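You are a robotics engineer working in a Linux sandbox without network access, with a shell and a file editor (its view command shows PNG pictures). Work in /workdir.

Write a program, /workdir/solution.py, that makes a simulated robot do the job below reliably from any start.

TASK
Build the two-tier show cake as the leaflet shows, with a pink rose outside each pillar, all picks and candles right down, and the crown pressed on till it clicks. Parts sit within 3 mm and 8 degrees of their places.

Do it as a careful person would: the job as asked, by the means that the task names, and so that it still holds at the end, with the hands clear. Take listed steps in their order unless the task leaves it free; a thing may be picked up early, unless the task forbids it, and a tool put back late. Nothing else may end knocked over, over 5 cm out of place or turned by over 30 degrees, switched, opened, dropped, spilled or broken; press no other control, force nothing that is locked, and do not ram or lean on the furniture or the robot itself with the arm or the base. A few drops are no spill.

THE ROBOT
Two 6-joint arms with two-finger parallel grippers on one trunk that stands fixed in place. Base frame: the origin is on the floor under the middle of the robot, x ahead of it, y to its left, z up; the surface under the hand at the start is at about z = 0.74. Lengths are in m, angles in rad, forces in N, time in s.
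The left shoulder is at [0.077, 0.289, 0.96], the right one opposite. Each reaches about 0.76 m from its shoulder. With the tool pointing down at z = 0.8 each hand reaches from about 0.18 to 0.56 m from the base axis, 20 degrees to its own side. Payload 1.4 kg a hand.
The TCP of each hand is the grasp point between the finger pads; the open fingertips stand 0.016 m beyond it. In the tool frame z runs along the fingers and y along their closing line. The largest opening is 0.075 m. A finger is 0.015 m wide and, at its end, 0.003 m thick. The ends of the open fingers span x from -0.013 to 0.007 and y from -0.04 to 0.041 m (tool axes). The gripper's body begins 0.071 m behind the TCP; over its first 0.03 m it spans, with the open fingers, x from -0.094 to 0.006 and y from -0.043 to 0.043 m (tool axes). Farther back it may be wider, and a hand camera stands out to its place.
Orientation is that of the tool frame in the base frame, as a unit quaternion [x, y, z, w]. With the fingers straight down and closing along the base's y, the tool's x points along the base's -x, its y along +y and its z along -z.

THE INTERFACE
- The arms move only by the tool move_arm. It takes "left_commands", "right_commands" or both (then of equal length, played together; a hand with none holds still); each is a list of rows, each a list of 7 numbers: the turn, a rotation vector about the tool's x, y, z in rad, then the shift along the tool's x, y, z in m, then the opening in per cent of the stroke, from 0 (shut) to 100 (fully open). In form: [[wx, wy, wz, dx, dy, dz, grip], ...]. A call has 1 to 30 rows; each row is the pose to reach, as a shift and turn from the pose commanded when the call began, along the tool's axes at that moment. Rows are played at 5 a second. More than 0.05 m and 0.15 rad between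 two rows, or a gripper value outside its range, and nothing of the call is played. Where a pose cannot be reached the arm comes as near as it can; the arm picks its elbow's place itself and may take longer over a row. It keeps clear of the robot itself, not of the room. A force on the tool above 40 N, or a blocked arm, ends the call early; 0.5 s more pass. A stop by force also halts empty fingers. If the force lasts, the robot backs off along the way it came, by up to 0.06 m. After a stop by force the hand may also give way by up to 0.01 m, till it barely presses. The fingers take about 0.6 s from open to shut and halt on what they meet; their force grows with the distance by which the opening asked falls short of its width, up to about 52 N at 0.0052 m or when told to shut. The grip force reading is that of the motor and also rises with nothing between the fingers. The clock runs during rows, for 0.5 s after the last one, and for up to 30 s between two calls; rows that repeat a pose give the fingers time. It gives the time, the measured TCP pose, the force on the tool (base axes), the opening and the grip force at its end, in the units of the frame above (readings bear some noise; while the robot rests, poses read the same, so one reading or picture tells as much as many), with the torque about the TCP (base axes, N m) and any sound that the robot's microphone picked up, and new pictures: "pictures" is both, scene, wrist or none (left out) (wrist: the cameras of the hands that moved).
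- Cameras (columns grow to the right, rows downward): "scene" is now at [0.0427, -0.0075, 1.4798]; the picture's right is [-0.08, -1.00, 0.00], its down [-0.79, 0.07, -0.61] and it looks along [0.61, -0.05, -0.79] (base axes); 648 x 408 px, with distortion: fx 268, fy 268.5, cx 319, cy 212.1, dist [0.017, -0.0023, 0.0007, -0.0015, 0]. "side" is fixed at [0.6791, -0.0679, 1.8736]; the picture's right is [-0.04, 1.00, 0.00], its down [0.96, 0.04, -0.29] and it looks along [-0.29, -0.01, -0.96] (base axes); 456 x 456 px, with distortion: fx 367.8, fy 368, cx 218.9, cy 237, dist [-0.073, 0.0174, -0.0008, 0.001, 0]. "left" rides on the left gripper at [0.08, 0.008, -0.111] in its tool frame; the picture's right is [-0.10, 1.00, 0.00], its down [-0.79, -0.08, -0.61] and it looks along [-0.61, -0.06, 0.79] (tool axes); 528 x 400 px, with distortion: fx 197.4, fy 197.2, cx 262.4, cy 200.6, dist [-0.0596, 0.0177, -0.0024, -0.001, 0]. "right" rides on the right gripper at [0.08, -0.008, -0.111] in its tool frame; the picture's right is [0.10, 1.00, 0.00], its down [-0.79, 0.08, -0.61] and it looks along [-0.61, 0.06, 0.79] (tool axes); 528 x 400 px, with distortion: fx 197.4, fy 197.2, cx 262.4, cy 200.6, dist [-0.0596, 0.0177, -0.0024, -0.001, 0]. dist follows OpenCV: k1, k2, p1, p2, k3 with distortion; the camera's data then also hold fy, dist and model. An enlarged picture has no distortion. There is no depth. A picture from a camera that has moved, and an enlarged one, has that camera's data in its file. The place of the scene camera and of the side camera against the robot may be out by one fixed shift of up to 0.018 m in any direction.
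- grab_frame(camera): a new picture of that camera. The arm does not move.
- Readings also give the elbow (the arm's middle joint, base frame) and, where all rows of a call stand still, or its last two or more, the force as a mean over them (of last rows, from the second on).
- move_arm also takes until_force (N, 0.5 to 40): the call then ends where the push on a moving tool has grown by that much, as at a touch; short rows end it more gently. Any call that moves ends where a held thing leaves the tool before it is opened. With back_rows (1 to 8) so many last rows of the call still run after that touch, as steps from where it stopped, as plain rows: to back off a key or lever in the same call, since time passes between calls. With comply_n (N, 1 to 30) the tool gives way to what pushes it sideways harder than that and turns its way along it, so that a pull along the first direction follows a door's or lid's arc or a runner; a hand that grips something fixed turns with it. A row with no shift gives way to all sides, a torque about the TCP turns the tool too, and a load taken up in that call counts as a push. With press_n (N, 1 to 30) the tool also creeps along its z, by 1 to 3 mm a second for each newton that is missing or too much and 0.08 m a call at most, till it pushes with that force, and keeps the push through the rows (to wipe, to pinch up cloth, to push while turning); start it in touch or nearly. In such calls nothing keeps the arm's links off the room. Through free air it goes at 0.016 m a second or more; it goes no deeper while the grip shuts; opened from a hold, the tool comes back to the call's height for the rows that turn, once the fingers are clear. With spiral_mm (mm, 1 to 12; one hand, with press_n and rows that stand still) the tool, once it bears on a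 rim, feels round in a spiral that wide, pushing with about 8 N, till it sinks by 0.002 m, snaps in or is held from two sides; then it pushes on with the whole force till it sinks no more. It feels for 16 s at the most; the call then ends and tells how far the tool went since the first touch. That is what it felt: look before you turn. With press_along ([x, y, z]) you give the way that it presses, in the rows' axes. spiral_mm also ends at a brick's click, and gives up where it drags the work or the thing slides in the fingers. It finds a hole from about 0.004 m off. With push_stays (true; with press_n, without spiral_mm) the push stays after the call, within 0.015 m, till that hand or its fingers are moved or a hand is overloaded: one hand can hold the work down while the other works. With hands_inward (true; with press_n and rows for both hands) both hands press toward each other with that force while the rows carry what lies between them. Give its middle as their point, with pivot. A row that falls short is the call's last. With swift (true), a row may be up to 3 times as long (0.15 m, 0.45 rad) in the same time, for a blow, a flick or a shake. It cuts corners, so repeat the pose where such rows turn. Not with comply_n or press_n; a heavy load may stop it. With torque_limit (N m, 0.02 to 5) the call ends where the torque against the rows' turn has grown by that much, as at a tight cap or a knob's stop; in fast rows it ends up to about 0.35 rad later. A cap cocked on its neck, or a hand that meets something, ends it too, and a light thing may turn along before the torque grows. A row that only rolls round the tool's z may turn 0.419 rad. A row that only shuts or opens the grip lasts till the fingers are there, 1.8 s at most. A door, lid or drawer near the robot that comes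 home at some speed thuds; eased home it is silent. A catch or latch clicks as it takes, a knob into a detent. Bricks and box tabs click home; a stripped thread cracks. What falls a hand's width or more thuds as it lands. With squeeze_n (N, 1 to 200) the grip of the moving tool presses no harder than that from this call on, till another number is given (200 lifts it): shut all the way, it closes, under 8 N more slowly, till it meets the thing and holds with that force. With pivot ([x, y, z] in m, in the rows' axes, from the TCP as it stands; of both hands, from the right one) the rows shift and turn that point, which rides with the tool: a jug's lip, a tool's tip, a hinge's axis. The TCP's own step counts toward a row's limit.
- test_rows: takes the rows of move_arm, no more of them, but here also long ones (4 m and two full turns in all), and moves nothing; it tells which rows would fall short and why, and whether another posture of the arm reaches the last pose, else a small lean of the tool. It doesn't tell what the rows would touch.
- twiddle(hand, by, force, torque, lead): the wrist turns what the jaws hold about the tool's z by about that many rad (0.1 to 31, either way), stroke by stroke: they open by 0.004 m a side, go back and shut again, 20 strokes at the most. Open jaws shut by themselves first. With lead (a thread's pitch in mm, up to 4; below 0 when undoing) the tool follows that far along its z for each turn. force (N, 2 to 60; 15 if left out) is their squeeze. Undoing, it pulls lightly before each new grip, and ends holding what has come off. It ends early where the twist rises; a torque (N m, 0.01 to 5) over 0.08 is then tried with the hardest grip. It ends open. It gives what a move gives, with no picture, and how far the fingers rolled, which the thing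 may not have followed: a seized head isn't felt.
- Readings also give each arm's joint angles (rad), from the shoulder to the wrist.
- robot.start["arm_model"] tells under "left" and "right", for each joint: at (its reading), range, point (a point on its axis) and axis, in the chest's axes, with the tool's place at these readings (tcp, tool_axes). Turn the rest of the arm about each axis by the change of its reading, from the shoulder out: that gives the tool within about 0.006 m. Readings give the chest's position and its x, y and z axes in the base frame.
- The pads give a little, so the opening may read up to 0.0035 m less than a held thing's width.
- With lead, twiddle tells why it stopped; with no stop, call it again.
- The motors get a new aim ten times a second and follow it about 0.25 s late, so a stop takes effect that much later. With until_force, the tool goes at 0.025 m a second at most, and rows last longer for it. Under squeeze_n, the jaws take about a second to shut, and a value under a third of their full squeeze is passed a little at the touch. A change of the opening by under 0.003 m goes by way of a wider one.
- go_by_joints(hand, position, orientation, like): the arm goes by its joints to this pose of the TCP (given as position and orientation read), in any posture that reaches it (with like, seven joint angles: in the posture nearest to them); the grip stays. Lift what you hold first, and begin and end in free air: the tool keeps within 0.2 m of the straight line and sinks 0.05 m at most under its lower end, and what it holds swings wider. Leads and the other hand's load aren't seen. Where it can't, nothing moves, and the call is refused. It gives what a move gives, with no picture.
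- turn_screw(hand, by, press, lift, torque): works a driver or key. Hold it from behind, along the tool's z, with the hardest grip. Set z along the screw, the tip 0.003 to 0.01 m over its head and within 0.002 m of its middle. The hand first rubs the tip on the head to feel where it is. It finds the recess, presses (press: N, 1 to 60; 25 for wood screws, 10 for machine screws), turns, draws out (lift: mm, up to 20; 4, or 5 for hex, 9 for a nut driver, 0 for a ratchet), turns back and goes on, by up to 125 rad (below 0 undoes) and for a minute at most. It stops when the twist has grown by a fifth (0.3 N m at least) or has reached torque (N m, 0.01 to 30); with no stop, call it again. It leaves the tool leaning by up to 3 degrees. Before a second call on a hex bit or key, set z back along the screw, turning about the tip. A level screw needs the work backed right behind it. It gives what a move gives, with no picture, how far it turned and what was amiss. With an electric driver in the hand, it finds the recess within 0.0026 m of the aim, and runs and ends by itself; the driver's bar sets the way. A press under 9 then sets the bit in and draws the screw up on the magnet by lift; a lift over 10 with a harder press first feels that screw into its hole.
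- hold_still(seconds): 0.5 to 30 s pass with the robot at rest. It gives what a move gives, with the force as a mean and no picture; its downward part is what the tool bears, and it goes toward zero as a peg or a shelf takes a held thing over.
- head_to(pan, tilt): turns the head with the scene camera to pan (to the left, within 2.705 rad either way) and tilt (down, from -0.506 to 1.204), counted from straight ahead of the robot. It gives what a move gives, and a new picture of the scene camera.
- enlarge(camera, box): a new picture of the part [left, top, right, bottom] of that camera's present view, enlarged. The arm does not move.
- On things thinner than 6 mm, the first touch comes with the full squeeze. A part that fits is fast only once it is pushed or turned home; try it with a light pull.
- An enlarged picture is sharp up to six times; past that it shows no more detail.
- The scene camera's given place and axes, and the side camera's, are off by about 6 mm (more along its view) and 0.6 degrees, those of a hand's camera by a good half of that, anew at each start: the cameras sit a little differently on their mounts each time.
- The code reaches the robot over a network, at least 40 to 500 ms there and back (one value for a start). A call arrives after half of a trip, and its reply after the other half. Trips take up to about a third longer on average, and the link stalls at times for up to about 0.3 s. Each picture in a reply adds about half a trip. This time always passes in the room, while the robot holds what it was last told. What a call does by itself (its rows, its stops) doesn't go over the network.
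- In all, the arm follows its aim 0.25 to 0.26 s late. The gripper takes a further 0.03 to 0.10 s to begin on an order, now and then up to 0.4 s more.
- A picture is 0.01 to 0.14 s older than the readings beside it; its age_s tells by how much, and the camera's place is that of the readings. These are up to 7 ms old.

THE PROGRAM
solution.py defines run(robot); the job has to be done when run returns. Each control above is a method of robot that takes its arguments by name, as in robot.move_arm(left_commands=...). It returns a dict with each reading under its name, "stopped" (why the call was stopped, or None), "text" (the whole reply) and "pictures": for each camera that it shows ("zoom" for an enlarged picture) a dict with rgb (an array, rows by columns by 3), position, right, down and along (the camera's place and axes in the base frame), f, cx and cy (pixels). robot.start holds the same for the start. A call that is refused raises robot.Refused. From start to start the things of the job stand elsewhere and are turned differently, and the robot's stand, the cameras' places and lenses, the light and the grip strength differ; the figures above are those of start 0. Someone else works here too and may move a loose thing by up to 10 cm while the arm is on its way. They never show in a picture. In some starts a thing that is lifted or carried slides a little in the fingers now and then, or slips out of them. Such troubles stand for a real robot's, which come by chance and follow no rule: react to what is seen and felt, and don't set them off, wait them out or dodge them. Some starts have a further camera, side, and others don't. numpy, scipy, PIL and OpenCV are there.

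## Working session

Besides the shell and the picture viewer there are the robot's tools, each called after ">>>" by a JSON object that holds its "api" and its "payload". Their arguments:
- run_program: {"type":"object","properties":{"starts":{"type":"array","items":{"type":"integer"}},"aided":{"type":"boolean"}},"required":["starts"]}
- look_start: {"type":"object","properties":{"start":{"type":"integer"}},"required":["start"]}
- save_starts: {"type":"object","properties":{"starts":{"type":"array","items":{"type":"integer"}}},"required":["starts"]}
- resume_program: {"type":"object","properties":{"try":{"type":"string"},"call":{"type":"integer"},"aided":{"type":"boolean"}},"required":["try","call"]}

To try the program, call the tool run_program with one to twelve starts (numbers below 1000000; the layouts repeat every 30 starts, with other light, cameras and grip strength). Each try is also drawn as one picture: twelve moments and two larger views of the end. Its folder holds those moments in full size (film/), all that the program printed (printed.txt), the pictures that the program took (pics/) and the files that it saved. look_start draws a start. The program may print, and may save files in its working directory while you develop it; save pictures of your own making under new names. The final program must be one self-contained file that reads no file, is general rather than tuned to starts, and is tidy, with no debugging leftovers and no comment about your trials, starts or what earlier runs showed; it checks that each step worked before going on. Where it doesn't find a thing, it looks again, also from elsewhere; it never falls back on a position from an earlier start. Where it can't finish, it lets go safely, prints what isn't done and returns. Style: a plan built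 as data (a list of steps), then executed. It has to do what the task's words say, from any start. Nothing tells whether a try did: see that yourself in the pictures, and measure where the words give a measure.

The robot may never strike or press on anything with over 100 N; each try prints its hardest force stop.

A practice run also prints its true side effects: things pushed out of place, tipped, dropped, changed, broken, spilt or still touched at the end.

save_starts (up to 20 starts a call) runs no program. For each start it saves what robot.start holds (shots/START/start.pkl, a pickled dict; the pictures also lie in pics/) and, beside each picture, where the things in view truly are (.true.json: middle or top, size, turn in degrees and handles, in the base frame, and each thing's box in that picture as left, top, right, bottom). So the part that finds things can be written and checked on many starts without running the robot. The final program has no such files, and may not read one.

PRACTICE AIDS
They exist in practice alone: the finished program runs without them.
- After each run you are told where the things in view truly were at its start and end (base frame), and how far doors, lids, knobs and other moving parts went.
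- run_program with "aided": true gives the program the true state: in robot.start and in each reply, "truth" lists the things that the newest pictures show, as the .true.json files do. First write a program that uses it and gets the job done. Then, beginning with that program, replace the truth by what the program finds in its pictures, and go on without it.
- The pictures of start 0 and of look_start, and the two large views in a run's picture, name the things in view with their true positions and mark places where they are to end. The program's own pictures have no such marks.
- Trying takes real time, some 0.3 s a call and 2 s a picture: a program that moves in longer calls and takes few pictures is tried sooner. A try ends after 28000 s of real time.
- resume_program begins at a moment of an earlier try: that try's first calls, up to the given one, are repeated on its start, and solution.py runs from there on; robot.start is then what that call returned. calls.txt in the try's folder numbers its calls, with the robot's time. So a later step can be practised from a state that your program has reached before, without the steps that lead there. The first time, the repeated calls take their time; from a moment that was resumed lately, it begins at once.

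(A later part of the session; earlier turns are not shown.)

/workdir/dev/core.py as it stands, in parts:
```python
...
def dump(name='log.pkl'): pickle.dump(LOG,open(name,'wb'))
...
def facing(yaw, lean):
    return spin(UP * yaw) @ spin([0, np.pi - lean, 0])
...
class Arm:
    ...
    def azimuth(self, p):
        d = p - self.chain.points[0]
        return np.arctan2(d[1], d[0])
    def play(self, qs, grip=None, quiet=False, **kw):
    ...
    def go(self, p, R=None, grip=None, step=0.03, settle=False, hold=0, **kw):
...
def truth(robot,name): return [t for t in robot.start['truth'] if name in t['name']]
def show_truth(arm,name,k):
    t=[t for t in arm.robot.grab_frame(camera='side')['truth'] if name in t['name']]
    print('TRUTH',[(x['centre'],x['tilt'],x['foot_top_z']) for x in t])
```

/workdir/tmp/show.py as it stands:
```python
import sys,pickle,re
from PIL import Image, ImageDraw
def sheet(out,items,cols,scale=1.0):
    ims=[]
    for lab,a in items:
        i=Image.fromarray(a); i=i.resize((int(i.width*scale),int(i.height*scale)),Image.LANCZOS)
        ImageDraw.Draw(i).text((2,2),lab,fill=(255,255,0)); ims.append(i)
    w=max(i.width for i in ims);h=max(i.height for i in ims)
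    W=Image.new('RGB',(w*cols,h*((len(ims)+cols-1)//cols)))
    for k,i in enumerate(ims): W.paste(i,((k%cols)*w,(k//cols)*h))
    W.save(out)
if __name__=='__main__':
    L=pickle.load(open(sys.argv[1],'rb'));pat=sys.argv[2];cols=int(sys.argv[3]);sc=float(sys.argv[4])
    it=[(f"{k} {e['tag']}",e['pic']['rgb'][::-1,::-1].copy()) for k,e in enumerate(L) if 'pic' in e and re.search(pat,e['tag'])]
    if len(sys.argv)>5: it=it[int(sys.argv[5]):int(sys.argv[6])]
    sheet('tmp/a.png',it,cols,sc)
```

>>> {"api": "run_program", "payload": {"starts": [0], "aided": true}}

```text
start 0: the program ran to its end; ended at 200 s after 124 calls; force stops 0; side effects: cake upper is still touched; picture: runs/010_start0/film.png
truly, at the start (base frame, m): lower cake tier middle [0.486, -0.009, 0.773], turned -91.0 degrees; pink sugar rose middle [0.358, 0.32, 0.774], turned -82.0 degrees; yellow sugar rose middle [0.367, 0.262, 0.774], turned -82.0 degrees; yellow sugar rose middle [0.375, 0.205, 0.774], turned -82.0 degrees; pink sugar rose middle [0.416, 0.328, 0.774], turned -82.0 degrees; yellow sugar rose middle [0.424, 0.27, 0.774], turned -82.0 degrees; yellow sugar rose middle [0.432, 0.213, 0.774], turned -82.0 degrees; pink sugar rose middle [0.473, 0.336, 0.774], turned -82.0 degrees; yellow sugar rose middle [0.481, 0.279, 0.774], turned -82.0 degrees; yellow sugar rose middle [0.49, 0.221, 0.774], turned -82.0 degrees; cake pillar middle [0.531, 0.344, 0.785], turned -82.0 degrees; cake pillar middle [0.539, 0.287, 0.785], turned -82.0 degrees; cake pillar middle [0.547, 0.229, 0.785], turned -82.0 degrees; upper cake tier middle [0.51, -0.355, 0.804], turned -100.0 degrees; blue cake candle middle [0.364, -0.263, 0.778], turned -100.0 degrees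; blue cake candle middle [0.357, -0.307, 0.778], turned -100.0 degrees
truly, at the end (base frame, m): lower cake tier middle [0.486, -0.009, 0.773], turned -91.0 degrees; pink sugar rose middle [0.358, 0.319, 0.774], turned -82.0 degrees; yellow sugar rose middle [0.367, 0.262, 0.774], turned -82.0 degrees; yellow sugar rose middle [0.375, 0.205, 0.774], turned -82.0 degrees; pink sugar rose middle [0.416, 0.328, 0.774], turned -82.0 degrees; yellow sugar rose middle [0.424, 0.27, 0.774], turned -82.0 degrees; yellow sugar rose middle [0.432, 0.213, 0.774], turned -82.0 degrees; pink sugar rose middle [0.807, 0.026, 0.754], turned 177.0 degrees; yellow sugar rose middle [0.481, 0.278, 0.774], turned -82.0 degrees; yellow sugar rose middle [0.55, -0.064, 0.804], turned -111.0 degrees; cake pillar middle [0.466, 0.028, 0.815], turned -120.0 degrees; cake pillar middle [0.465, -0.045, 0.815], turned -119.0 degrees; cake pillar middle [0.528, -0.009, 0.815], turned -108.0 degrees; upper cake tier middle [0.491, -0.189, 0.957], turned -100.0 degrees; blue cake candle middle [0.364, -0.263, 0.779], turned -100.0 degrees; blue cake candle middle [0.357, -0.307, 0.779], turned -100.0 degrees
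err [-1.2 -1.4 -4. ] dq [3.2 7.2 2.9 0.9 0.7 2.1] F [-0.6  0.3 -1.9] w 0.0264 18.9 []
left t 166.5 true [ 0.5703 -0.009   0.9077] err [0.9 1.1 2.7] dq [-2.4 -2.4 -4.7  3.5  0.7  4.2] F [-8.   5.9 -1.8] w 0.0264 18.7 []
left t 169.1 true [ 0.5686 -0.0097  0.8612] err [-0.8  0.4 -3.9] dq [-0.1  5.3  2.4 -0.9 -1.2 -0.8] F [ 0.9 -1.2 -0.9] w 0.0264 18.5 []
TRUTH [([0.358, 0.319, 0.774], 0, [0.748, 0.8]), ([0.416, 0.328, 0.774], 0, [0.748, 0.8]), ([0.566, -0.005, 0.834], 5, [0.807, 0.861])]
left t 172.5 true [ 0.5821 -0.0175  0.8553] err [12.3 -7.6 25. ] dq [ -0.2 -25.4 -15.7 -36.2   0.8   1.8] F [ 0.  -1.1  3.1] w 0.025 18.0 []
TRUTH [([0.358, 0.319, 0.774], 0, [0.748, 0.8]), ([0.416, 0.328, 0.774], 0, [0.748, 0.8]), ([0.574, -0.011, 0.831], 18, [0.8, 0.861])]
left t 174.7 true [ 0.5747 -0.0132  0.8421] err [ 5.1 -3.2 11.4] dq [ -0.5  -8.2 -17.3  -3.1  -0.9   1.4] F [1.  0.2 0.7] w 0.0452 0.0 []
TRUTH [([0.358, 0.319, 0.774], 0, [0.748, 0.8]), ([0.416, 0.328, 0.774], 0, [0.748, 0.8]), ([0.821, 0.026, 0.754], 88, [0.732, 0.776])]
left t 176.6 true [ 0.5679 -0.0104  0.8726] err [-1.4 -0.4 -6.5] dq [ 1.9 13.8 -6.1  5.6  0.9  3.2] F [-6.7  4.1 -2.5] w 0.0452 0.0 []
left t 178.6 true [0.4216 0.0972 0.9494] err [ 1.5 -2.8 -0.6] dq [ 4.3  8.1 -6.  -5.3  1.3  2.5] F [ 1.7 -2.  -0.6] w 0.0452 0.1 []
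left t 180.5 true [0.3997 0.0585 0.9399] err [-0.3 -1.5 -0. ] dq [ 4.7  2.7 -3.9  1.7  4.6  6.5] F [-0.5 -0.3  0.8] w 0.075 0.1 []
right t 182.7 true [ 0.5073 -0.3542  0.9198] err [-2.7  0.8 -0.2] dq [-0.6 -4.7  3.2  9.3 -4.3 -0.5] F [-3.7 -0.3 -0.9] w 0.0378 0.0 []
right t 185.3 true [ 0.5092 -0.3549  0.8803] err [-0.8  0.1  0.3] dq [-1.9 -1.9 -0.4  5.1 -4.7  0.6] F [-0.1 -0.2  0. ] w 0.0378 0.1 []
right t 188.3 true [ 0.5089 -0.3549  0.8389] err [-1.1  0.1 -1.1] dq [-0.8  1.6 -0.8  5.4 -2.6 -1.4] F [-0.3 -0.6 -0.1] w 0.0378 0.1 []
right t 190.4 true [ 0.5103 -0.3551  0.8394] err [ 0.2 -0.1 -0.6] dq [-1.2  1.5  1.9 -5.3 -3.3 -1.3] F [1.3 0.2 0.2] w 0.0142 52.2 []
right t 193.9 true [ 0.5022 -0.3539  0.8782] err [ -7.8   1.1 -12.2] dq [-1.2 15.1 10.5 16.1 -3.8 -0.2] F [-0.4  0.1 -2.5] w 0.0142 52.1 []
TRUTH [([0.5, -0.351, 0.844], 3, [0.784, 0.904])]
right t 195.9 true [ 0.4932 -0.2498  0.9578] err [ -6.7   0.2 -12.5] dq [ 0.6 16.1  8.1 22.2 -7.  -3.6] F [-2.6 -1.6 -3.3] w 0.0142 51.9 []
right t 198.7 true [ 0.4942 -0.1911  0.9905] err [-5.7 -1.1 -9.7] dq [ 0.9  8.4 11.2 17.4 -1.7  1.1] F [ 0.5 -0.8 -2. ] w 0.0142 52.2 []
TRUTH [([0.491, -0.189, 0.957], 3, [0.896, 1.018])]
```

```bash
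cd /workdir; sed -n '/0.905\|yellow/,$p' runs/010_start0/printed.txt | cut -c1-220 | tail -62 | head -42; python3 tmp/show.py runs/010_start0/log.pkl '^(above|at|lifted|hover|in|released)$' 4 0.75
```

```text
(no output)
```

View /workdir/tmp/a.png

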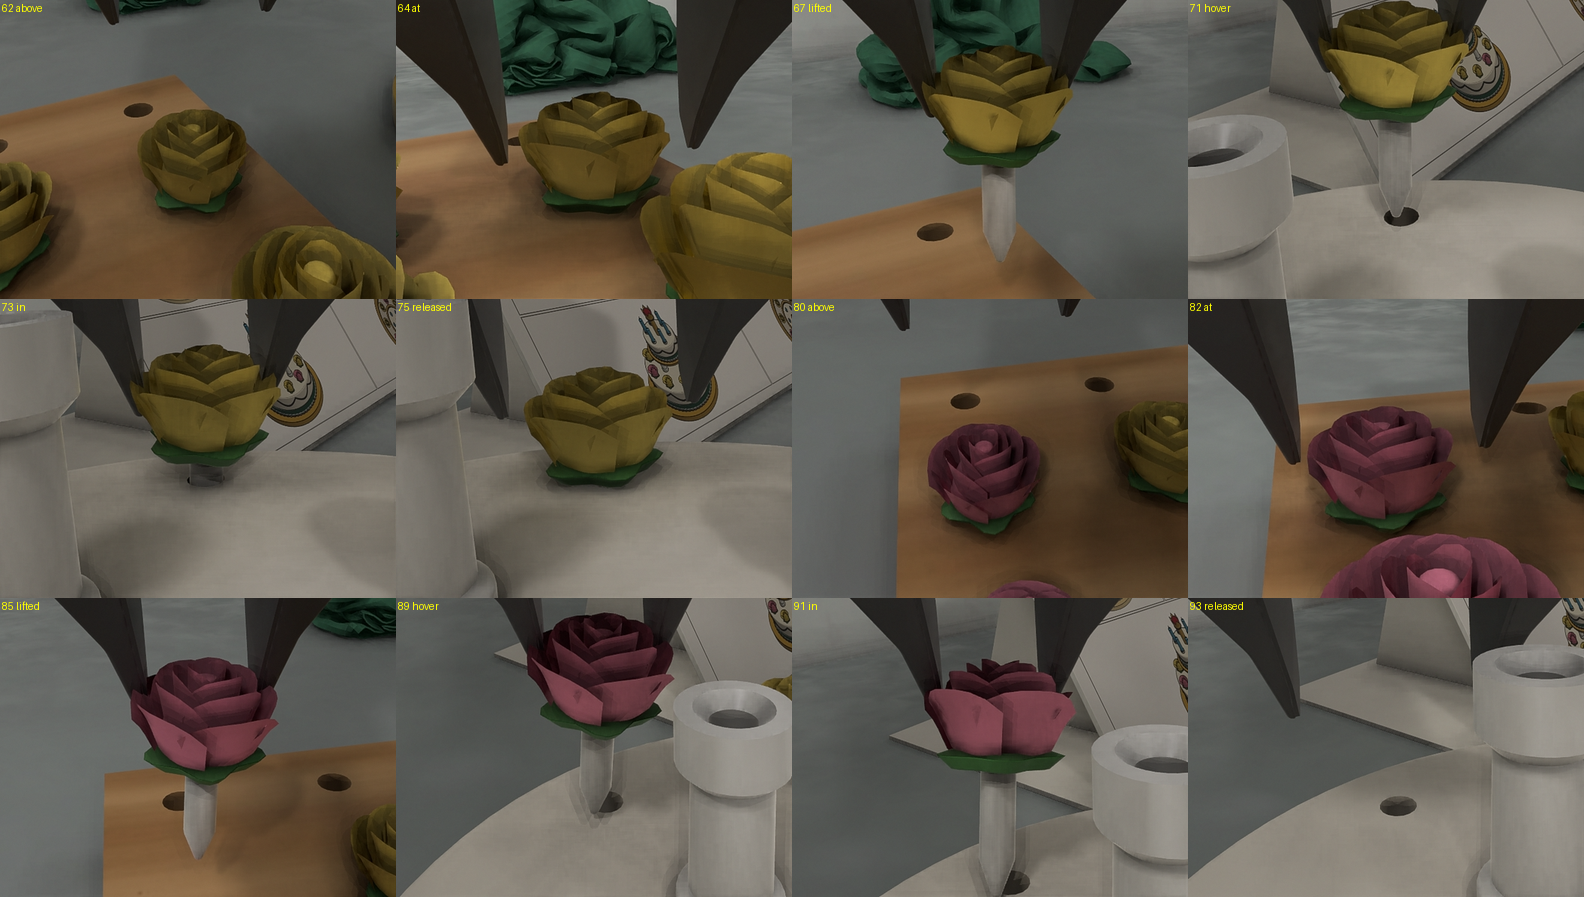

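```bash
cd /workdir; grep -n . runs/010_start0/printed.txt | cut -c1-200 | tail -48 | head -32; python3 tmp/show.py runs/010_start0/log.pkl '^(u.*|scene)$' 3 1.0
```

```text
60:left t 110.0 true [0.4629 0.0279 0.88  ] err [-0.9  0.2 -1. ] dq [ 1.   2.7 -2.8  6.9  2.2  4.5] F [-0.3 -0.1 -0.9] w 0.02 19.7 []
61:left t 112.6 true [0.4653 0.0252 0.8517] err [ 1.4 -2.5  4.8] dq [ 1.1 -5.4 -7.3  1.7 -3.2  4.2] F [0.3 0.6 0.8] w 0.0199 19.6 []
62:left t 114.4 true [0.4651 0.0252 0.8516] err [ 1.2 -2.5  4.7] dq [ 1.1 -4.8 -8.7  4.3 -3.8  4.5] F [0.  0.  0.2] w 0.0408 0.1 []
63:TRUTH [([0.466, 0.028, 0.815], 0, [0.778, 0.852]), ([0.465, -0.045, 0.815], 0, [0.778, 0.852]), ([0.528, -0.009, 0.815], 0, [0.778, 0.852])]
64:left t 116.0 true [0.4627 0.0271 0.8906] err [-1.1 -0.6 -4.5] dq [ 0.1  9.1  0.9 -1.1 -5.5  4.1] F [ 0.6  0.1 -1.1] w 0.0408 0.0 []
65:left t 116.8 true [0.4633 0.0266 0.9062] err [-0.6 -1.1 -3.9] dq [ 0.2 10.8 -4.2  2.4 -5.5  4.2] F [-0.7  0.6 -1.6] w 0.0408 0.1 []
66:left t 118.8 true [0.4895 0.2206 0.9076] err [-0.5 -0.4 -2.4] dq [ 1.   5.   0.9 -0.4  0.2  1.5] F [-1.2 -0.6 -0.4] w 0.045 0.1 []
67:left t 121.6 true [0.4896 0.2199 0.8434] err [-0.4 -1.1  0.4] dq [ 1.7 -1.  -2.3  5.7 -3.2 -2.9] F [-0.3 -0.5  0.1] w 0.045 0.1 []
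68:left t 124.8 true [0.49   0.2193 0.7984] err [ 0.  -1.7  0.4] dq [ 4.4 -0.1 -3.6  5.3  2.   2.1] F [ 0.1 -0.5 -0.4] w 0.045 0.0 []
69:left t 127.6 true [0.49   0.2197 0.7981] err [ 0.  -1.3  0.1] dq [ 3.3  0.6 -3.   4.   1.3  1.3] F [-0.5 -0.2  0.3] w 0.0276 19.7 []
70:left t 131.0 true [0.489  0.2209 0.8459] err [-1.  -0.1 -2.2] dq [ 0.4  3.9  1.7 -0.4 -0.1  1.3] F [0.1 0.1 0.2] w 0.0276 19.4 []
71:TRUTH [([0.367, 0.262, 0.774], 0, [0.748, 0.8]), ([0.375, 0.205, 0.774], 0, [0.748, 0.8]), ([0.424, 0.27, 0.774], 0, [0.748, 0.8]), ([0.432, 0.213, 0.774], 0, [0.748, 0.8]), ([0.481, 0.279, 0.774],
72:left t 132.5 true [0.4884 0.2212 0.9208] err [-1.5  0.2 -4.3] dq [-0.2  4.7  7.9 -4.4 -0.7  1. ] F [ 0.7  0.6 -2.1] w 0.0276 20.1 []
73:left t 135.3 true [ 0.5496 -0.0637  0.9065] err [0.7 0.7 1.6] dq [-0.  -1.3 -2.9  2.4  7.1  4.1] F [-7.   5.5 -0.9] w 0.0276 19.9 []
74:left t 137.9 true [ 0.5485 -0.0645  0.8606] err [-0.3 -0.1 -1.4] dq [ 0.4  1.5  2.4 -2.6 -0.2 -0.6] F [ 0.4  0.2 -0.7] w 0.0276 20.1 []
75:TRUTH [([0.367, 0.262, 0.774], 0, [0.748, 0.8]), ([0.375, 0.205, 0.774], 0, [0.748, 0.8]), ([0.424, 0.27, 0.774], 0, [0.748, 0.8]), ([0.432, 0.213, 0.774], 0, [0.748, 0.8]), ([0.481, 0.279, 0.774],
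76:left t 140.8 true [ 0.5517 -0.0679  0.836 ] err [ 2.8 -3.5  8.2] dq [ 1.7 -7.3 -7.5 -7.1 -0.4 -0.3] F [0.8 0.4 0. ] w 0.0276 19.7 []
77:TRUTH [([0.367, 0.262, 0.774], 0, [0.748, 0.8]), ([0.375, 0.205, 0.774], 0, [0.748, 0.8]), ([0.424, 0.27, 0.774], 0, [0.748, 0.8]), ([0.432, 0.213, 0.774], 0, [0.748, 0.8]), ([0.481, 0.279, 0.774],
78:left t 142.9 true [ 0.5507 -0.067   0.834 ] err [ 1.8 -2.6  6.1] dq [ 1.5 -5.9 -5.4 -4.1 -0.4  0.3] F [-0.1  0.6  1.5] w 0.0449 0.1 []
79:TRUTH [([0.367, 0.262, 0.774], 0, [0.748, 0.8]), ([0.375, 0.205, 0.774], 0, [0.748, 0.8]), ([0.424, 0.27, 0.774], 0, [0.748, 0.8]), ([0.432, 0.213, 0.774], 0, [0.748, 0.8]), ([0.481, 0.279, 0.774],
80:left t 144.7 true [ 0.5475 -0.0641  0.8707] err [-1.2  0.3 -5.4] dq [ -0.3   1.9  15.5 -13.   -4.3  -1.6] F [ 0.8 -0.1 -1.1] w 0.0449 0.0 []
81:left t 145.7 true [ 0.5476 -0.0642  0.9038] err [-1.1  0.2 -6.3] dq [ 0.   5.9  9.3 -5.9 -3.4 -1. ] F [ 3.  -2.9 -1.6] w 0.0449 0.0 []
82:left t 149.1 true [0.4723 0.3356 0.9069] err [-0.6 -0.4 -3.2] dq [ 2.5  8.8 -2.3  4.3  4.7  2.2] F [-1.7 -0.5 -1.7] w 0.0449 0.1 []
83:left t 151.9 true [0.4731 0.3349 0.8461] err [ 0.1 -1.1  0.1] dq [ 3.4 -0.1 -0.  -0.1  2.6  1.7] F [ 0.2  0.2 -0.2] w 0.0449 0.1 []
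84:left t 155.1 true [0.4728 0.3352 0.8009] err [-0.2 -0.8 -0.2] dq [ 0.7 -0.2  0.7  0.4 -2.2  2.6] F [0.  0.2 0.3] w 0.0449 0.1 []
85:left t 158.3 true [0.4727 0.3352 0.8008] err [-0.3 -0.8 -0.3] dq [ 2.6 -0.2  1.3 -0.4  2.7  2.9] F [ 0.4  0.3 -0.1] w 0.0264 18.7 []
86:left t 161.7 true [0.4712 0.3347 0.8489] err [-1.8 -1.3 -2.2] dq [2.8 3.5 0.5 6.  0.5 1.8] F [-0.6 -0.7 -0.4] w 0.0264 18.8 []
87:TRUTH [([0.358, 0.319, 0.774], 0, [0.748, 0.8]), ([0.416, 0.328, 0.774], 0, [0.748, 0.8]), ([0.471, 0.334, 0.823], 5, [0.796, 0.851])]
88:left t 163.2 true [0.4718 0.3346 0.9211] err [-1.2 -1.4 -4. ] dq [3.2 7.2 2.9 0.9 0.7 2.1] F [-0.6  0.3 -1.9] w 0.0264 18.9 []
89:left t 166.5 true [ 0.5703 -0.009   0.9077] err [0.9 1.1 2.7] dq [-2.4 -2.4 -4.7  3.5  0.7  4.2] F [-8.   5.9 -1.8] w 0.0264 18.7 []
90:left t 169.1 true [ 0.5686 -0.0097  0.8612] err [-0.8  0.4 -3.9] dq [-0.1  5.3  2.4 -0.9 -1.2 -0.8] F [ 0.9 -1.2 -0.9] w 0.0264 18.5 []
91:TRUTH [([0.358, 0.319, 0.774], 0, [0.748, 0.8]), ([0.416, 0.328, 0.774], 0, [0.748, 0.8]), ([0.566, -0.005, 0.834], 5, [0.807, 0.861])]
```

View /workdir/tmp/a.png

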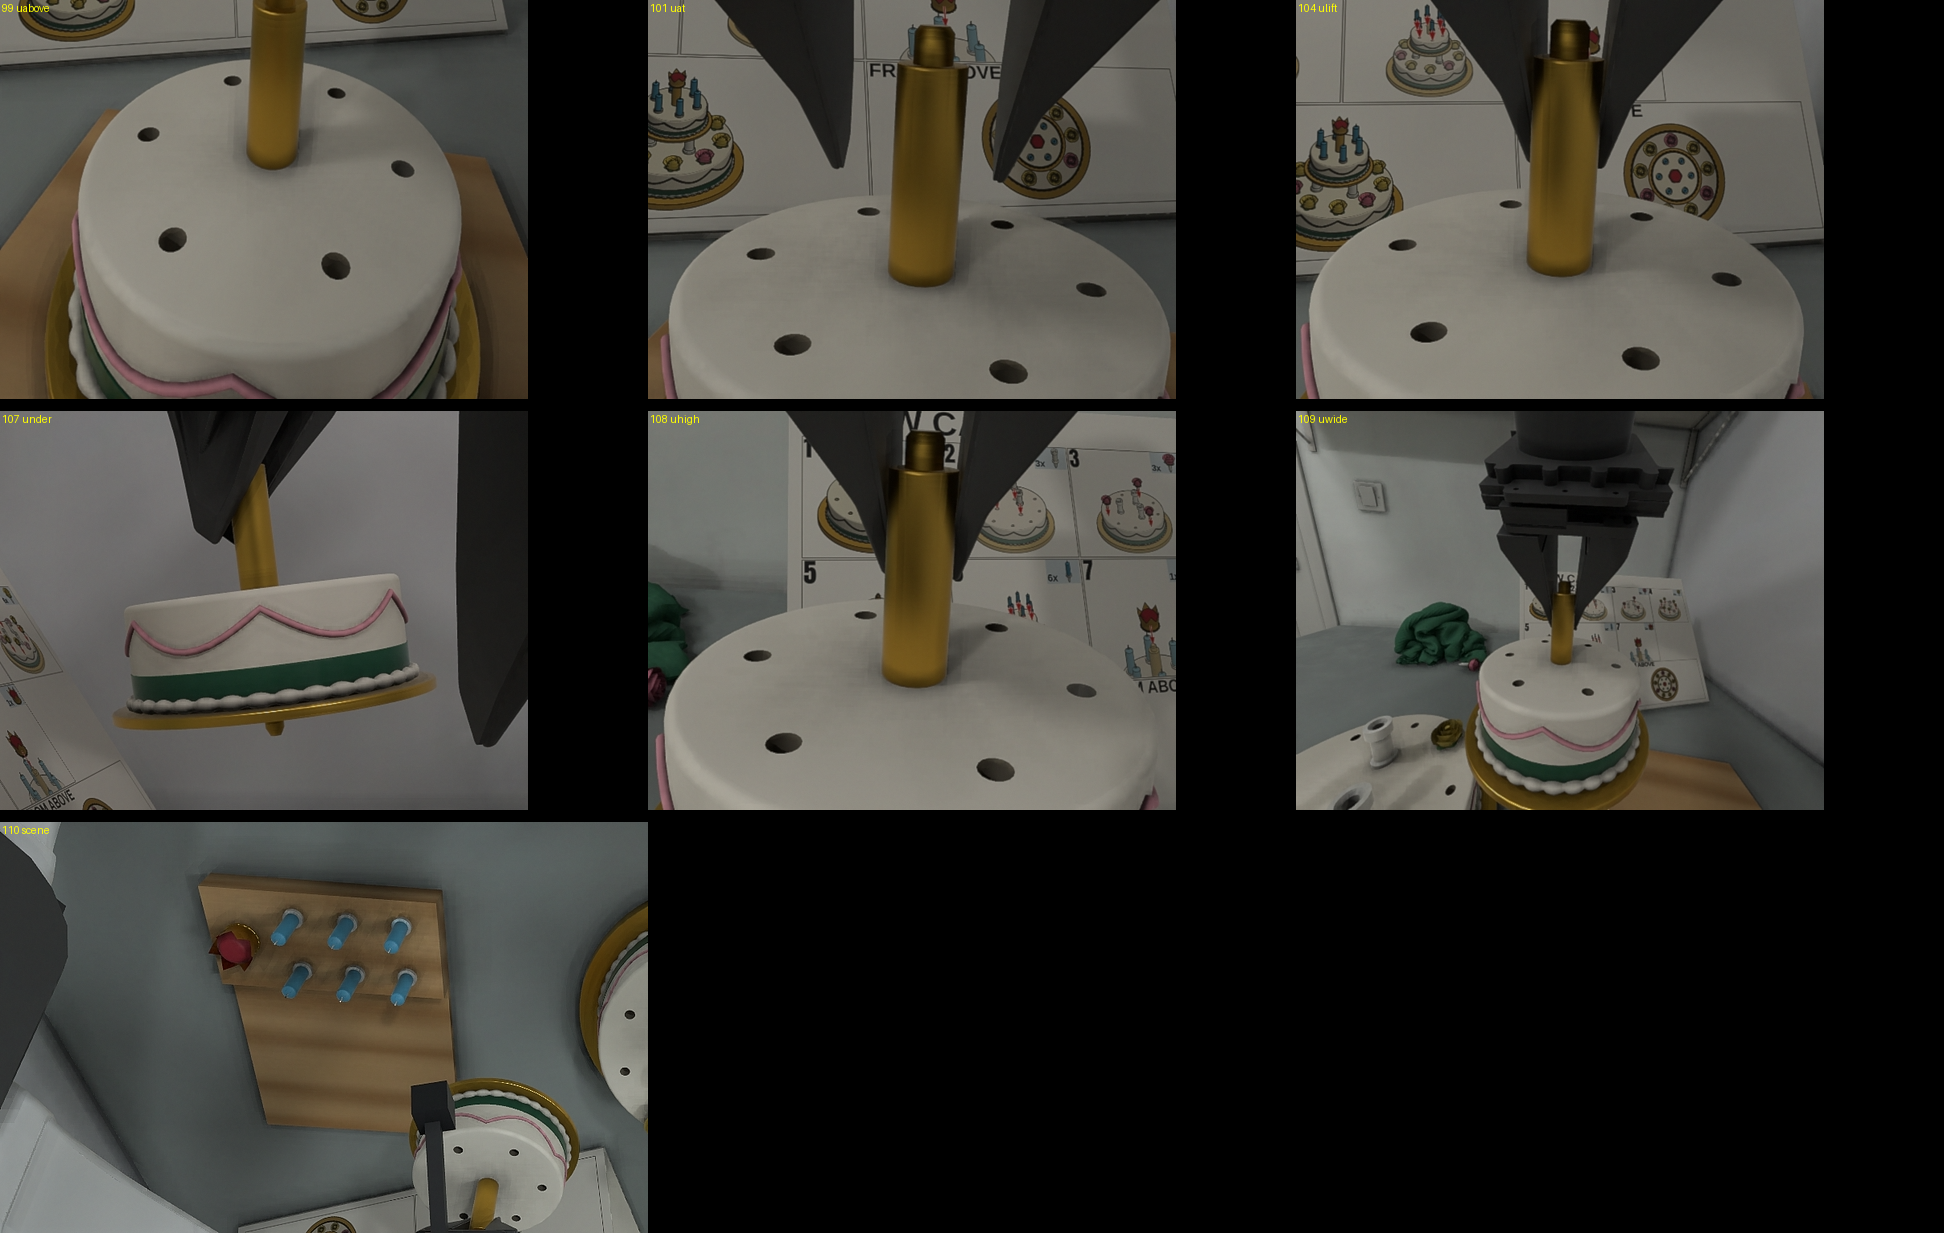

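```bash
cd /workdir; cat > dev/e7.py <<'EOF'
def run(robot):
  try: run2(robot)
  finally: dump()
def run2(robot):
    L=Arm(robot,'left');R=Arm(robot,'right')
    tr=truth(robot,'lower')[0];c=np.array([*tr['centre'][:2],0.806])
    R.go([0.25,-0.33,0.98],facing(0,0),quiet=True)
    for name,p,lean in [('far',[0.56,-0.02,0.90],42),('near',[0.37,0.27,0.87],35)]:
        p=np.array(p);L.go(p,facing(L.azimuth(p),np.radians(lean)),hold=3,quiet=True)
        q0=L.aim.copy();sg=np.array([1,1,-1,1,1,1])*np.array([0.5,1,1,1.5,1.5,1.5])
        for s in [1,2,3,4,5,6,7,8,8,8,7,6,5,4,3,2,1,0,-1,-2,-3,-4,-4,-4,8,8,-4,-4,0,0]:
            L.play([q0+sg*0.004*s],quiet=True)
            print(name,s,((L.q-q0)/sg*1e3).round(1),((L.q-L.aim)*1e3).round(1))
    p=c+[-0.13,0.04,-0.025];R0=facing(L.azimuth(p),np.radians(35))
    L.go(p+[-0.02,0.015,0.12],R0,grip=0,quiet=True);L.go(p+[-0.02,0.015,0.0],quiet=True)
    for k in range(1,6):
        L.go(p+np.array([0.01,-0.004,0])*k);show_truth(L,'lower',0)
EOF
cat dev/core.py dev/e7.py > solution.py
```

```text
(no output)
```

>>> {"api": "run_program", "payload": {"starts": [0,13], "aided": true}}

```text
start 0: the program ran to its end; ended at 67 s after 75 calls; force stops 0; side effects: cake lower is still touched; picture: runs/011_start0/film.png
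truly, at the start (base frame, m): lower cake tier middle [0.486, -0.009, 0.773], turned -91.0 degrees; pink sugar rose middle [0.358, 0.32, 0.774], turned -82.0 degrees; yellow sugar rose middle [0.367, 0.262, 0.774], turned -82.0 degrees; yellow sugar rose middle [0.375, 0.205, 0.774], turned -82.0 degrees; pink sugar rose middle [0.416, 0.328, 0.774], turned -82.0 degrees; yellow sugar rose middle [0.424, 0.27, 0.774], turned -82.0 degrees; yellow sugar rose middle [0.432, 0.213, 0.774], turned -82.0 degrees; pink sugar rose middle [0.473, 0.336, 0.774], turned -82.0 degrees; yellow sugar rose middle [0.481, 0.279, 0.774], turned -82.0 degrees; yellow sugar rose middle [0.49, 0.221, 0.774], turned -82.0 degrees; cake pillar middle [0.531, 0.344, 0.785], turned -82.0 degrees; cake pillar middle [0.539, 0.287, 0.785], turned -82.0 degrees; cake pillar middle [0.547, 0.229, 0.785], turned -82.0 degrees; upper cake tier middle [0.51, -0.355, 0.804], turned -100.0 degrees; blue cake candle middle [0.364, -0.263, 0.778], turned -100.0 degrees; blue cake candle middle [0.357, -0.307, 0.778], turned -100.0 degrees
truly, at the end (base frame, m): lower cake tier middle [0.518, -0.021, 0.773], turned -89.0 degrees; pink sugar rose middle [0.358, 0.32, 0.774], turned -82.0 degrees; yellow sugar rose middle [0.367, 0.262, 0.774], turned -82.0 degrees; yellow sugar rose middle [0.375, 0.205, 0.774], turned -82.0 degrees; pink sugar rose middle [0.416, 0.328, 0.774], turned -82.0 degrees; yellow sugar rose middle [0.424, 0.27, 0.774], turned -82.0 degrees; yellow sugar rose middle [0.432, 0.213, 0.774], turned -82.0 degrees; pink sugar rose middle [0.473, 0.336, 0.774], turned -82.0 degrees; yellow sugar rose middle [0.481, 0.279, 0.774], turned -82.0 degrees; yellow sugar rose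 middle [0.49, 0.221, 0.774], turned -82.0 degrees; cake pillar middle [0.531, 0.344, 0.785], turned -82.0 degrees; cake pillar middle [0.539, 0.287, 0.785], turned -82.0 degrees; cake pillar middle [0.547, 0.229, 0.785], turned -82.0 degrees; upper cake tier middle [0.51, -0.355, 0.804], turned -100.0 degrees; blue cake candle middle [0.364, -0.263, 0.778], turned -100.0 degrees; blue cake candle middle [0.357, -0.307, 0.778], turned -100.0 degrees
28.3 26.  30.9] [-3.1  0.2  3.8 -5.5 -8.9 -1.7]
near 8 [25.8 32.6 28.5 28.3 26.  30.9] [-3.1  0.6  3.5 -5.5 -9.  -1.7]
near 7 [25.8 32.6 28.5 28.3 26.  30.9] [-1.1  4.6 -0.5  0.5 -3.   4.3]
near 6 [21.2 30.6 26.7 24.1 23.1 25.9] [-1.4  6.6 -2.7  0.1 -1.4  2.8]
near 5 [21.6 26.7 21.7 20.4 22.6 23.3] [ 0.8  6.7 -1.7  0.6  3.9  5. ]
near 4 [23.8 25.3 21.5 19.9 22.3 21.3] [ 3.9  9.3 -5.5  5.8  9.5  8. ]
near 3 [15.8 17.3 14.4 12.9 12.6 13. ] [ 1.9  5.3 -2.4  1.4  0.8  1.5]
near 2 [15.5 18.1 15.7 12.1 13.1 10. ] [ 3.8 10.1 -7.7  6.1  7.6  3. ]
near 1 [12.7 10.6  7.8  6.   5.3  7.1] [ 4.4  6.6 -3.8  3.   2.   4.7]
near 0 [8.4 9.4 7.5 4.9 3.8 3.3] [ 4.2  9.4 -7.5  7.4  5.6  5. ]
near -1 [ 7.7 -2.8 -6.3 -4.6  2.8 -0.9] [ 5.9  1.2  2.3 -0.8 10.2  4.6]
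near -2 [-3.1 -2.7 -5.7 -6.1 -5.1 -4.9] [ 2.5  5.3 -2.3  2.9  4.3  4.7]
near -3 [-4.1 -4.8 -7.5 -7.1 -6.5 -9. ] [ 3.9  7.2 -4.5  7.4  8.3  4.5]
near -4 [-16.1 -11.8 -15.3 -16.1 -14.1 -12. ] [-0.   4.2 -0.7 -0.2  2.9  6. ]
near -4 [-16.1 -11.8 -15.3 -16.1 -14.1 -12. ] [-0.   4.2 -0.7 -0.2  2.9  6. ]
near -4 [-16.1 -11.8 -15.3 -16.1 -14.1 -12. ] [-0.   4.2 -0.7 -0.2  2.9  6. ]
near 8 [28.2 30.7 34.1 34.9 30.2 30.5] [-1.9 -1.3 -2.1  4.4 -2.7 -2.3]
near 8 [26.3 29.4 32.6 33.3 28.3 29. ] [-2.8 -2.6 -0.6  2.  -5.5 -4.5]
near -4 [-10.1  -9.   -9.5 -12.8 -14.6 -15.5] [ 3.   7.  -6.5  4.9  2.1  0.8]
near -4 [ -9.7  -8.6 -10.  -13.3 -13.2 -15.8] [ 3.1  7.4 -6.   4.   4.1  0.3]
near 0 [-4.1 -7.8 -6.7 -1.8 -3.7 -0. ] [-2.  -7.8  6.7 -2.7 -5.6 -0. ]
near 0 [-7.  -7.6 -6.2 -1.5 -6.  -1.7] [-3.5 -7.6  6.2 -2.3 -9.  -2.5]
left t 62.7 true [0.3668 0.0259 0.7828] err [ 0.8 -1.1  1.8] dq [  2.2  -5.1   5.  -11.2   4.2   1.5] F [-1.   0.5  0.9] w 0.0 39.5 []
TRUTH [([0.486, -0.009, 0.773], 0, [0.74, 0.806])]
left t 63.7 true [0.3704 0.0242 0.7824] err [-5.6  1.2  1.4] dq [  4.7 -13.2   6.4  21.3  -4.7   1.1] F [-5.3  3.4  3. ] w 0.0 40.4 []
TRUTH [([0.488, -0.01, 0.773], 0, [0.74, 0.806])]
left t 64.6 true [0.3795 0.0192 0.7821] err [-6.5  0.2  1.1] dq [  6.4 -12.7   9.   16.3  -7.4   2.9] F [-3.1  1.1  0.8] w 0.0 40.5 []
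TRUTH [([0.498, -0.014, 0.773], 0, [0.74, 0.806])]
left t 65.6 true [0.3898 0.0142 0.782 ] err [-6.2 -0.8  1. ] dq [  5.6  -9.7   4.5  18.4 -12.    3.5] F [-3.6  1.7  1.3] w 0.0 40.0 []
TRUTH [([0.508, -0.018, 0.773], 0, [0.74, 0.806])]
left t 66.6 true [0.399  0.0101 0.7818] err [-7.  -0.9  0.8] dq [  6.6  -9.8   5.2  20.  -12.5   2.6] F [-4.9  2.   1.1] w 0.0 40.0 []
TRUTH [([0.518, -0.021, 0.773], 0, [0.74, 0.806])]

start 13: the program ran to its end; ended at 75 s after 75 calls; force stops 0; side effects: cake lower is still touched; picture: runs/011_start13/film.png
truly, at the start (base frame, m): lower cake tier middle [0.51, 0.012, 0.773], turned -86.0 degrees; pink sugar rose middle [0.362, 0.336, 0.774], turned -90.0 degrees; yellow sugar rose middle [0.363, 0.278, 0.774], turned -90.0 degrees; yellow sugar rose middle [0.363, 0.22, 0.774], turned -90.0 degrees; pink sugar rose middle [0.42, 0.337, 0.774], turned -90.0 degrees; yellow sugar rose middle [0.421, 0.279, 0.774], turned -90.0 degrees; yellow sugar rose middle [0.421, 0.221, 0.774], turned -90.0 degrees; pink sugar rose middle [0.478, 0.337, 0.774], turned -90.0 degrees; yellow sugar rose middle [0.479, 0.279, 0.774], turned -90.0 degrees; yellow sugar rose middle [0.479, 0.221, 0.774], turned -90.0 degrees; cake pillar middle [0.536, 0.337, 0.785], turned -90.0 degrees; cake pillar middle [0.537, 0.279, 0.785], turned -90.0 degrees; cake pillar middle [0.537, 0.221, 0.785], turned -90.0 degrees; upper cake tier middle [0.527, -0.351, 0.804], turned -106.0 degrees; blue cake candle middle [0.392, -0.244, 0.778], turned -106.0 degrees; blue cake candle middle [0.38, -0.286, 0.778], turned -106.0 degrees
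truly, at the end (base frame, m): lower cake tier middle [0.537, 0.002, 0.773], turned -83.0 degrees; pink sugar rose middle [0.362, 0.336, 0.774], turned -90.0 degrees; yellow sugar rose middle [0.363, 0.278, 0.774], turned -90.0 degrees; yellow sugar rose middle [0.363, 0.22, 0.774], turned -90.0 degrees; pink sugar rose middle [0.42, 0.337, 0.774], turned -90.0 degrees; yellow sugar rose middle [0.421, 0.279, 0.774], turned -90.0 degrees; yellow sugar rose middle [0.421, 0.221, 0.774], turned -90.0 degrees; pink sugar rose middle [0.478, 0.337, 0.774], turned -90.0 degrees; yellow sugar rose middle [0.479, 0.279, 0.774], turned -90.0 degrees; yellow sugar rose middle [0.479, 0.221, 0.774], turned -90.0 degrees; cake pillar middle [0.536, 0.337, 0.785], turned -90.0 degrees; cake pillar middle [0.537, 0.279, 0.785], turned -90.0 degrees; cake pillar middle [0.537, 0.221, 0.785], turned -90.0 degrees; upper cake tier middle [0.527, -0.351, 0.804], turned -106.0 degrees; blue cake candle middle [0.392, -0.244, 0.778], turned -106.0 degrees; blue cake candle middle [0.38, -0.286, 0.778], turned -106.0 degrees
 -6.3]
near 8 [32.4 24.  20.3 25.8 28.7 27.8] [ 0.2 -8.  11.7 -9.3 -4.9 -6.3]
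near 8 [32.4 24.  20.3 25.8 28.7 27.8] [ 0.2 -8.  11.7 -9.3 -4.9 -6.3]
near 7 [32.3 24.4 20.7 25.8 28.7 27.8] [ 2.1 -3.6  7.3 -3.3  1.1 -0.3]
near 6 [24.5 25.2 22.4 23.6 24.2 23.7] [ 0.2  1.2  1.6 -0.6  0.3 -0.5]
near 5 [30.4 24.1 19.9 20.9 23.3 23. ] [5.2 4.1 0.1 1.4 5.  4.6]
near 4 [22.4 21.8 17.3 16.5 21.7 19.3] [ 3.2  5.8 -1.3  0.7  8.6  5. ]
near 3 [22.5 21.6 16.7 14.9 19.4 15.9] [ 5.2  9.6 -4.7  4.3 11.1  5.8]
near 2 [16.5 17.  12.4 11.9 14.7 11. ] [ 4.2  9.  -4.4  5.9 10.1  4.5]
near 1 [8.7 9.7 6.7 5.9 7.  5.1] [ 2.4  5.7 -2.7  2.9  4.5  1.6]
near 0 [6.4 8.1 6.  3.5 5.  3.4] [ 3.2  8.1 -6.   5.3  7.5  5.2]
near -1 [-10.2  -0.7  -1.5  -0.4  -6.4  -5.6] [-3.1  3.3 -2.5  5.5 -3.5 -2.5]
near -2 [-1.7  0.7 -0.1 -1.6 -3.8 -5. ] [ 3.2  8.7 -7.9  9.6  6.3  4.5]
near -3 [ -3.5  -4.8  -5.1  -5.4  -5.6 -10.7] [ 4.3  7.2 -6.9  9.9  9.6  2. ]
near -4 [-14.2 -11.6 -16.  -15.4 -13.  -13.4] [ 0.9  4.4 -0.   1.   4.5  4. ]
near -4 [-11.3 -11.4 -16.2 -15.7 -10.8 -11.7] [2.4 4.6 0.2 0.5 7.9 6.4]
near -4 [-11.2 -11.8 -16.5 -15.6 -10.8 -11.7] [2.4 4.2 0.5 0.6 7.9 6.4]
near 8 [31.9 30.5 24.7 28.9 32.4 32.3] [-0.1 -1.5  7.3 -4.6  0.6  0.4]
near 8 [29.2 29.2 23.2 27.3 30.4 30.6] [-1.4 -2.8  8.8 -7.  -2.5 -2.2]
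near -4 [ -5.6 -10.7 -14.6 -17.6 -12.5 -14.9] [ 5.2  5.3 -1.4 -2.4  5.3  1.7]
near -4 [-12.7 -10.8 -16.7 -18.9 -14.3 -13.8] [ 1.7  5.2  0.7 -4.4  2.5  3.3]
near 0 [ 0.6 -6.3 -9.4 -4.3 -0.4 -3.9] [ 0.3 -6.3  9.4 -6.5 -0.6 -5.9]
near 0 [-3.1 -5.  -8.4 -3.2 -2.8 -5.8] [-1.6 -5.   8.4 -4.8 -4.2 -8.7]
left t 69.7 true [0.3882 0.0476 0.7812] err [-1.8 -0.4  0.2] dq [ 3.8 -4.7  9.  -7.6  1.7  2.5] F [-1.5  2.1 -1.1] w 0.0 39.1 []
TRUTH [([0.51, 0.012, 0.773], 0, [0.74, 0.806])]
left t 70.8 true [0.3968 0.0445 0.7814] err [-3.2  0.5  0.4] dq [ 3.1 -8.2 10.9 -0.5 -0.5  2.5] F [-4.4  2.5  0.1] w 0.0 38.7 []
TRUTH [([0.51, 0.012, 0.773], 0, [0.74, 0.806])]
left t 72.0 true [0.4045 0.0401 0.7814] err [-5.5  0.1  0.4] dq [  5.5 -10.1  10.4   9.4  -3.7   4.5] F [-4.1  1.7  2.3] w 0.0 38.5 []
TRUTH [([0.518, 0.009, 0.773], 0, [0.74, 0.806])]
left t 73.1 true [0.414  0.0356 0.7816] err [-6.  -0.4  0.6] dq [  6.  -10.4   9.4  12.1  -6.3   3.8] F [-4.1  1.7  1.1] w 0.0 38.3 []
TRUTH [([0.528, 0.005, 0.773], 0, [0.74, 0.806])]
left t 74.3 true [0.4231 0.0311 0.7816] err [-6.9 -0.9  0.6] dq [  6.5 -12.   13.2   8.7  -9.6   5.3] F [-2.9  0.3  1.6] w 0.0 38.6 []
TRUTH [([0.537, 0.002, 0.773], 0, [0.74, 0.806])]
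```

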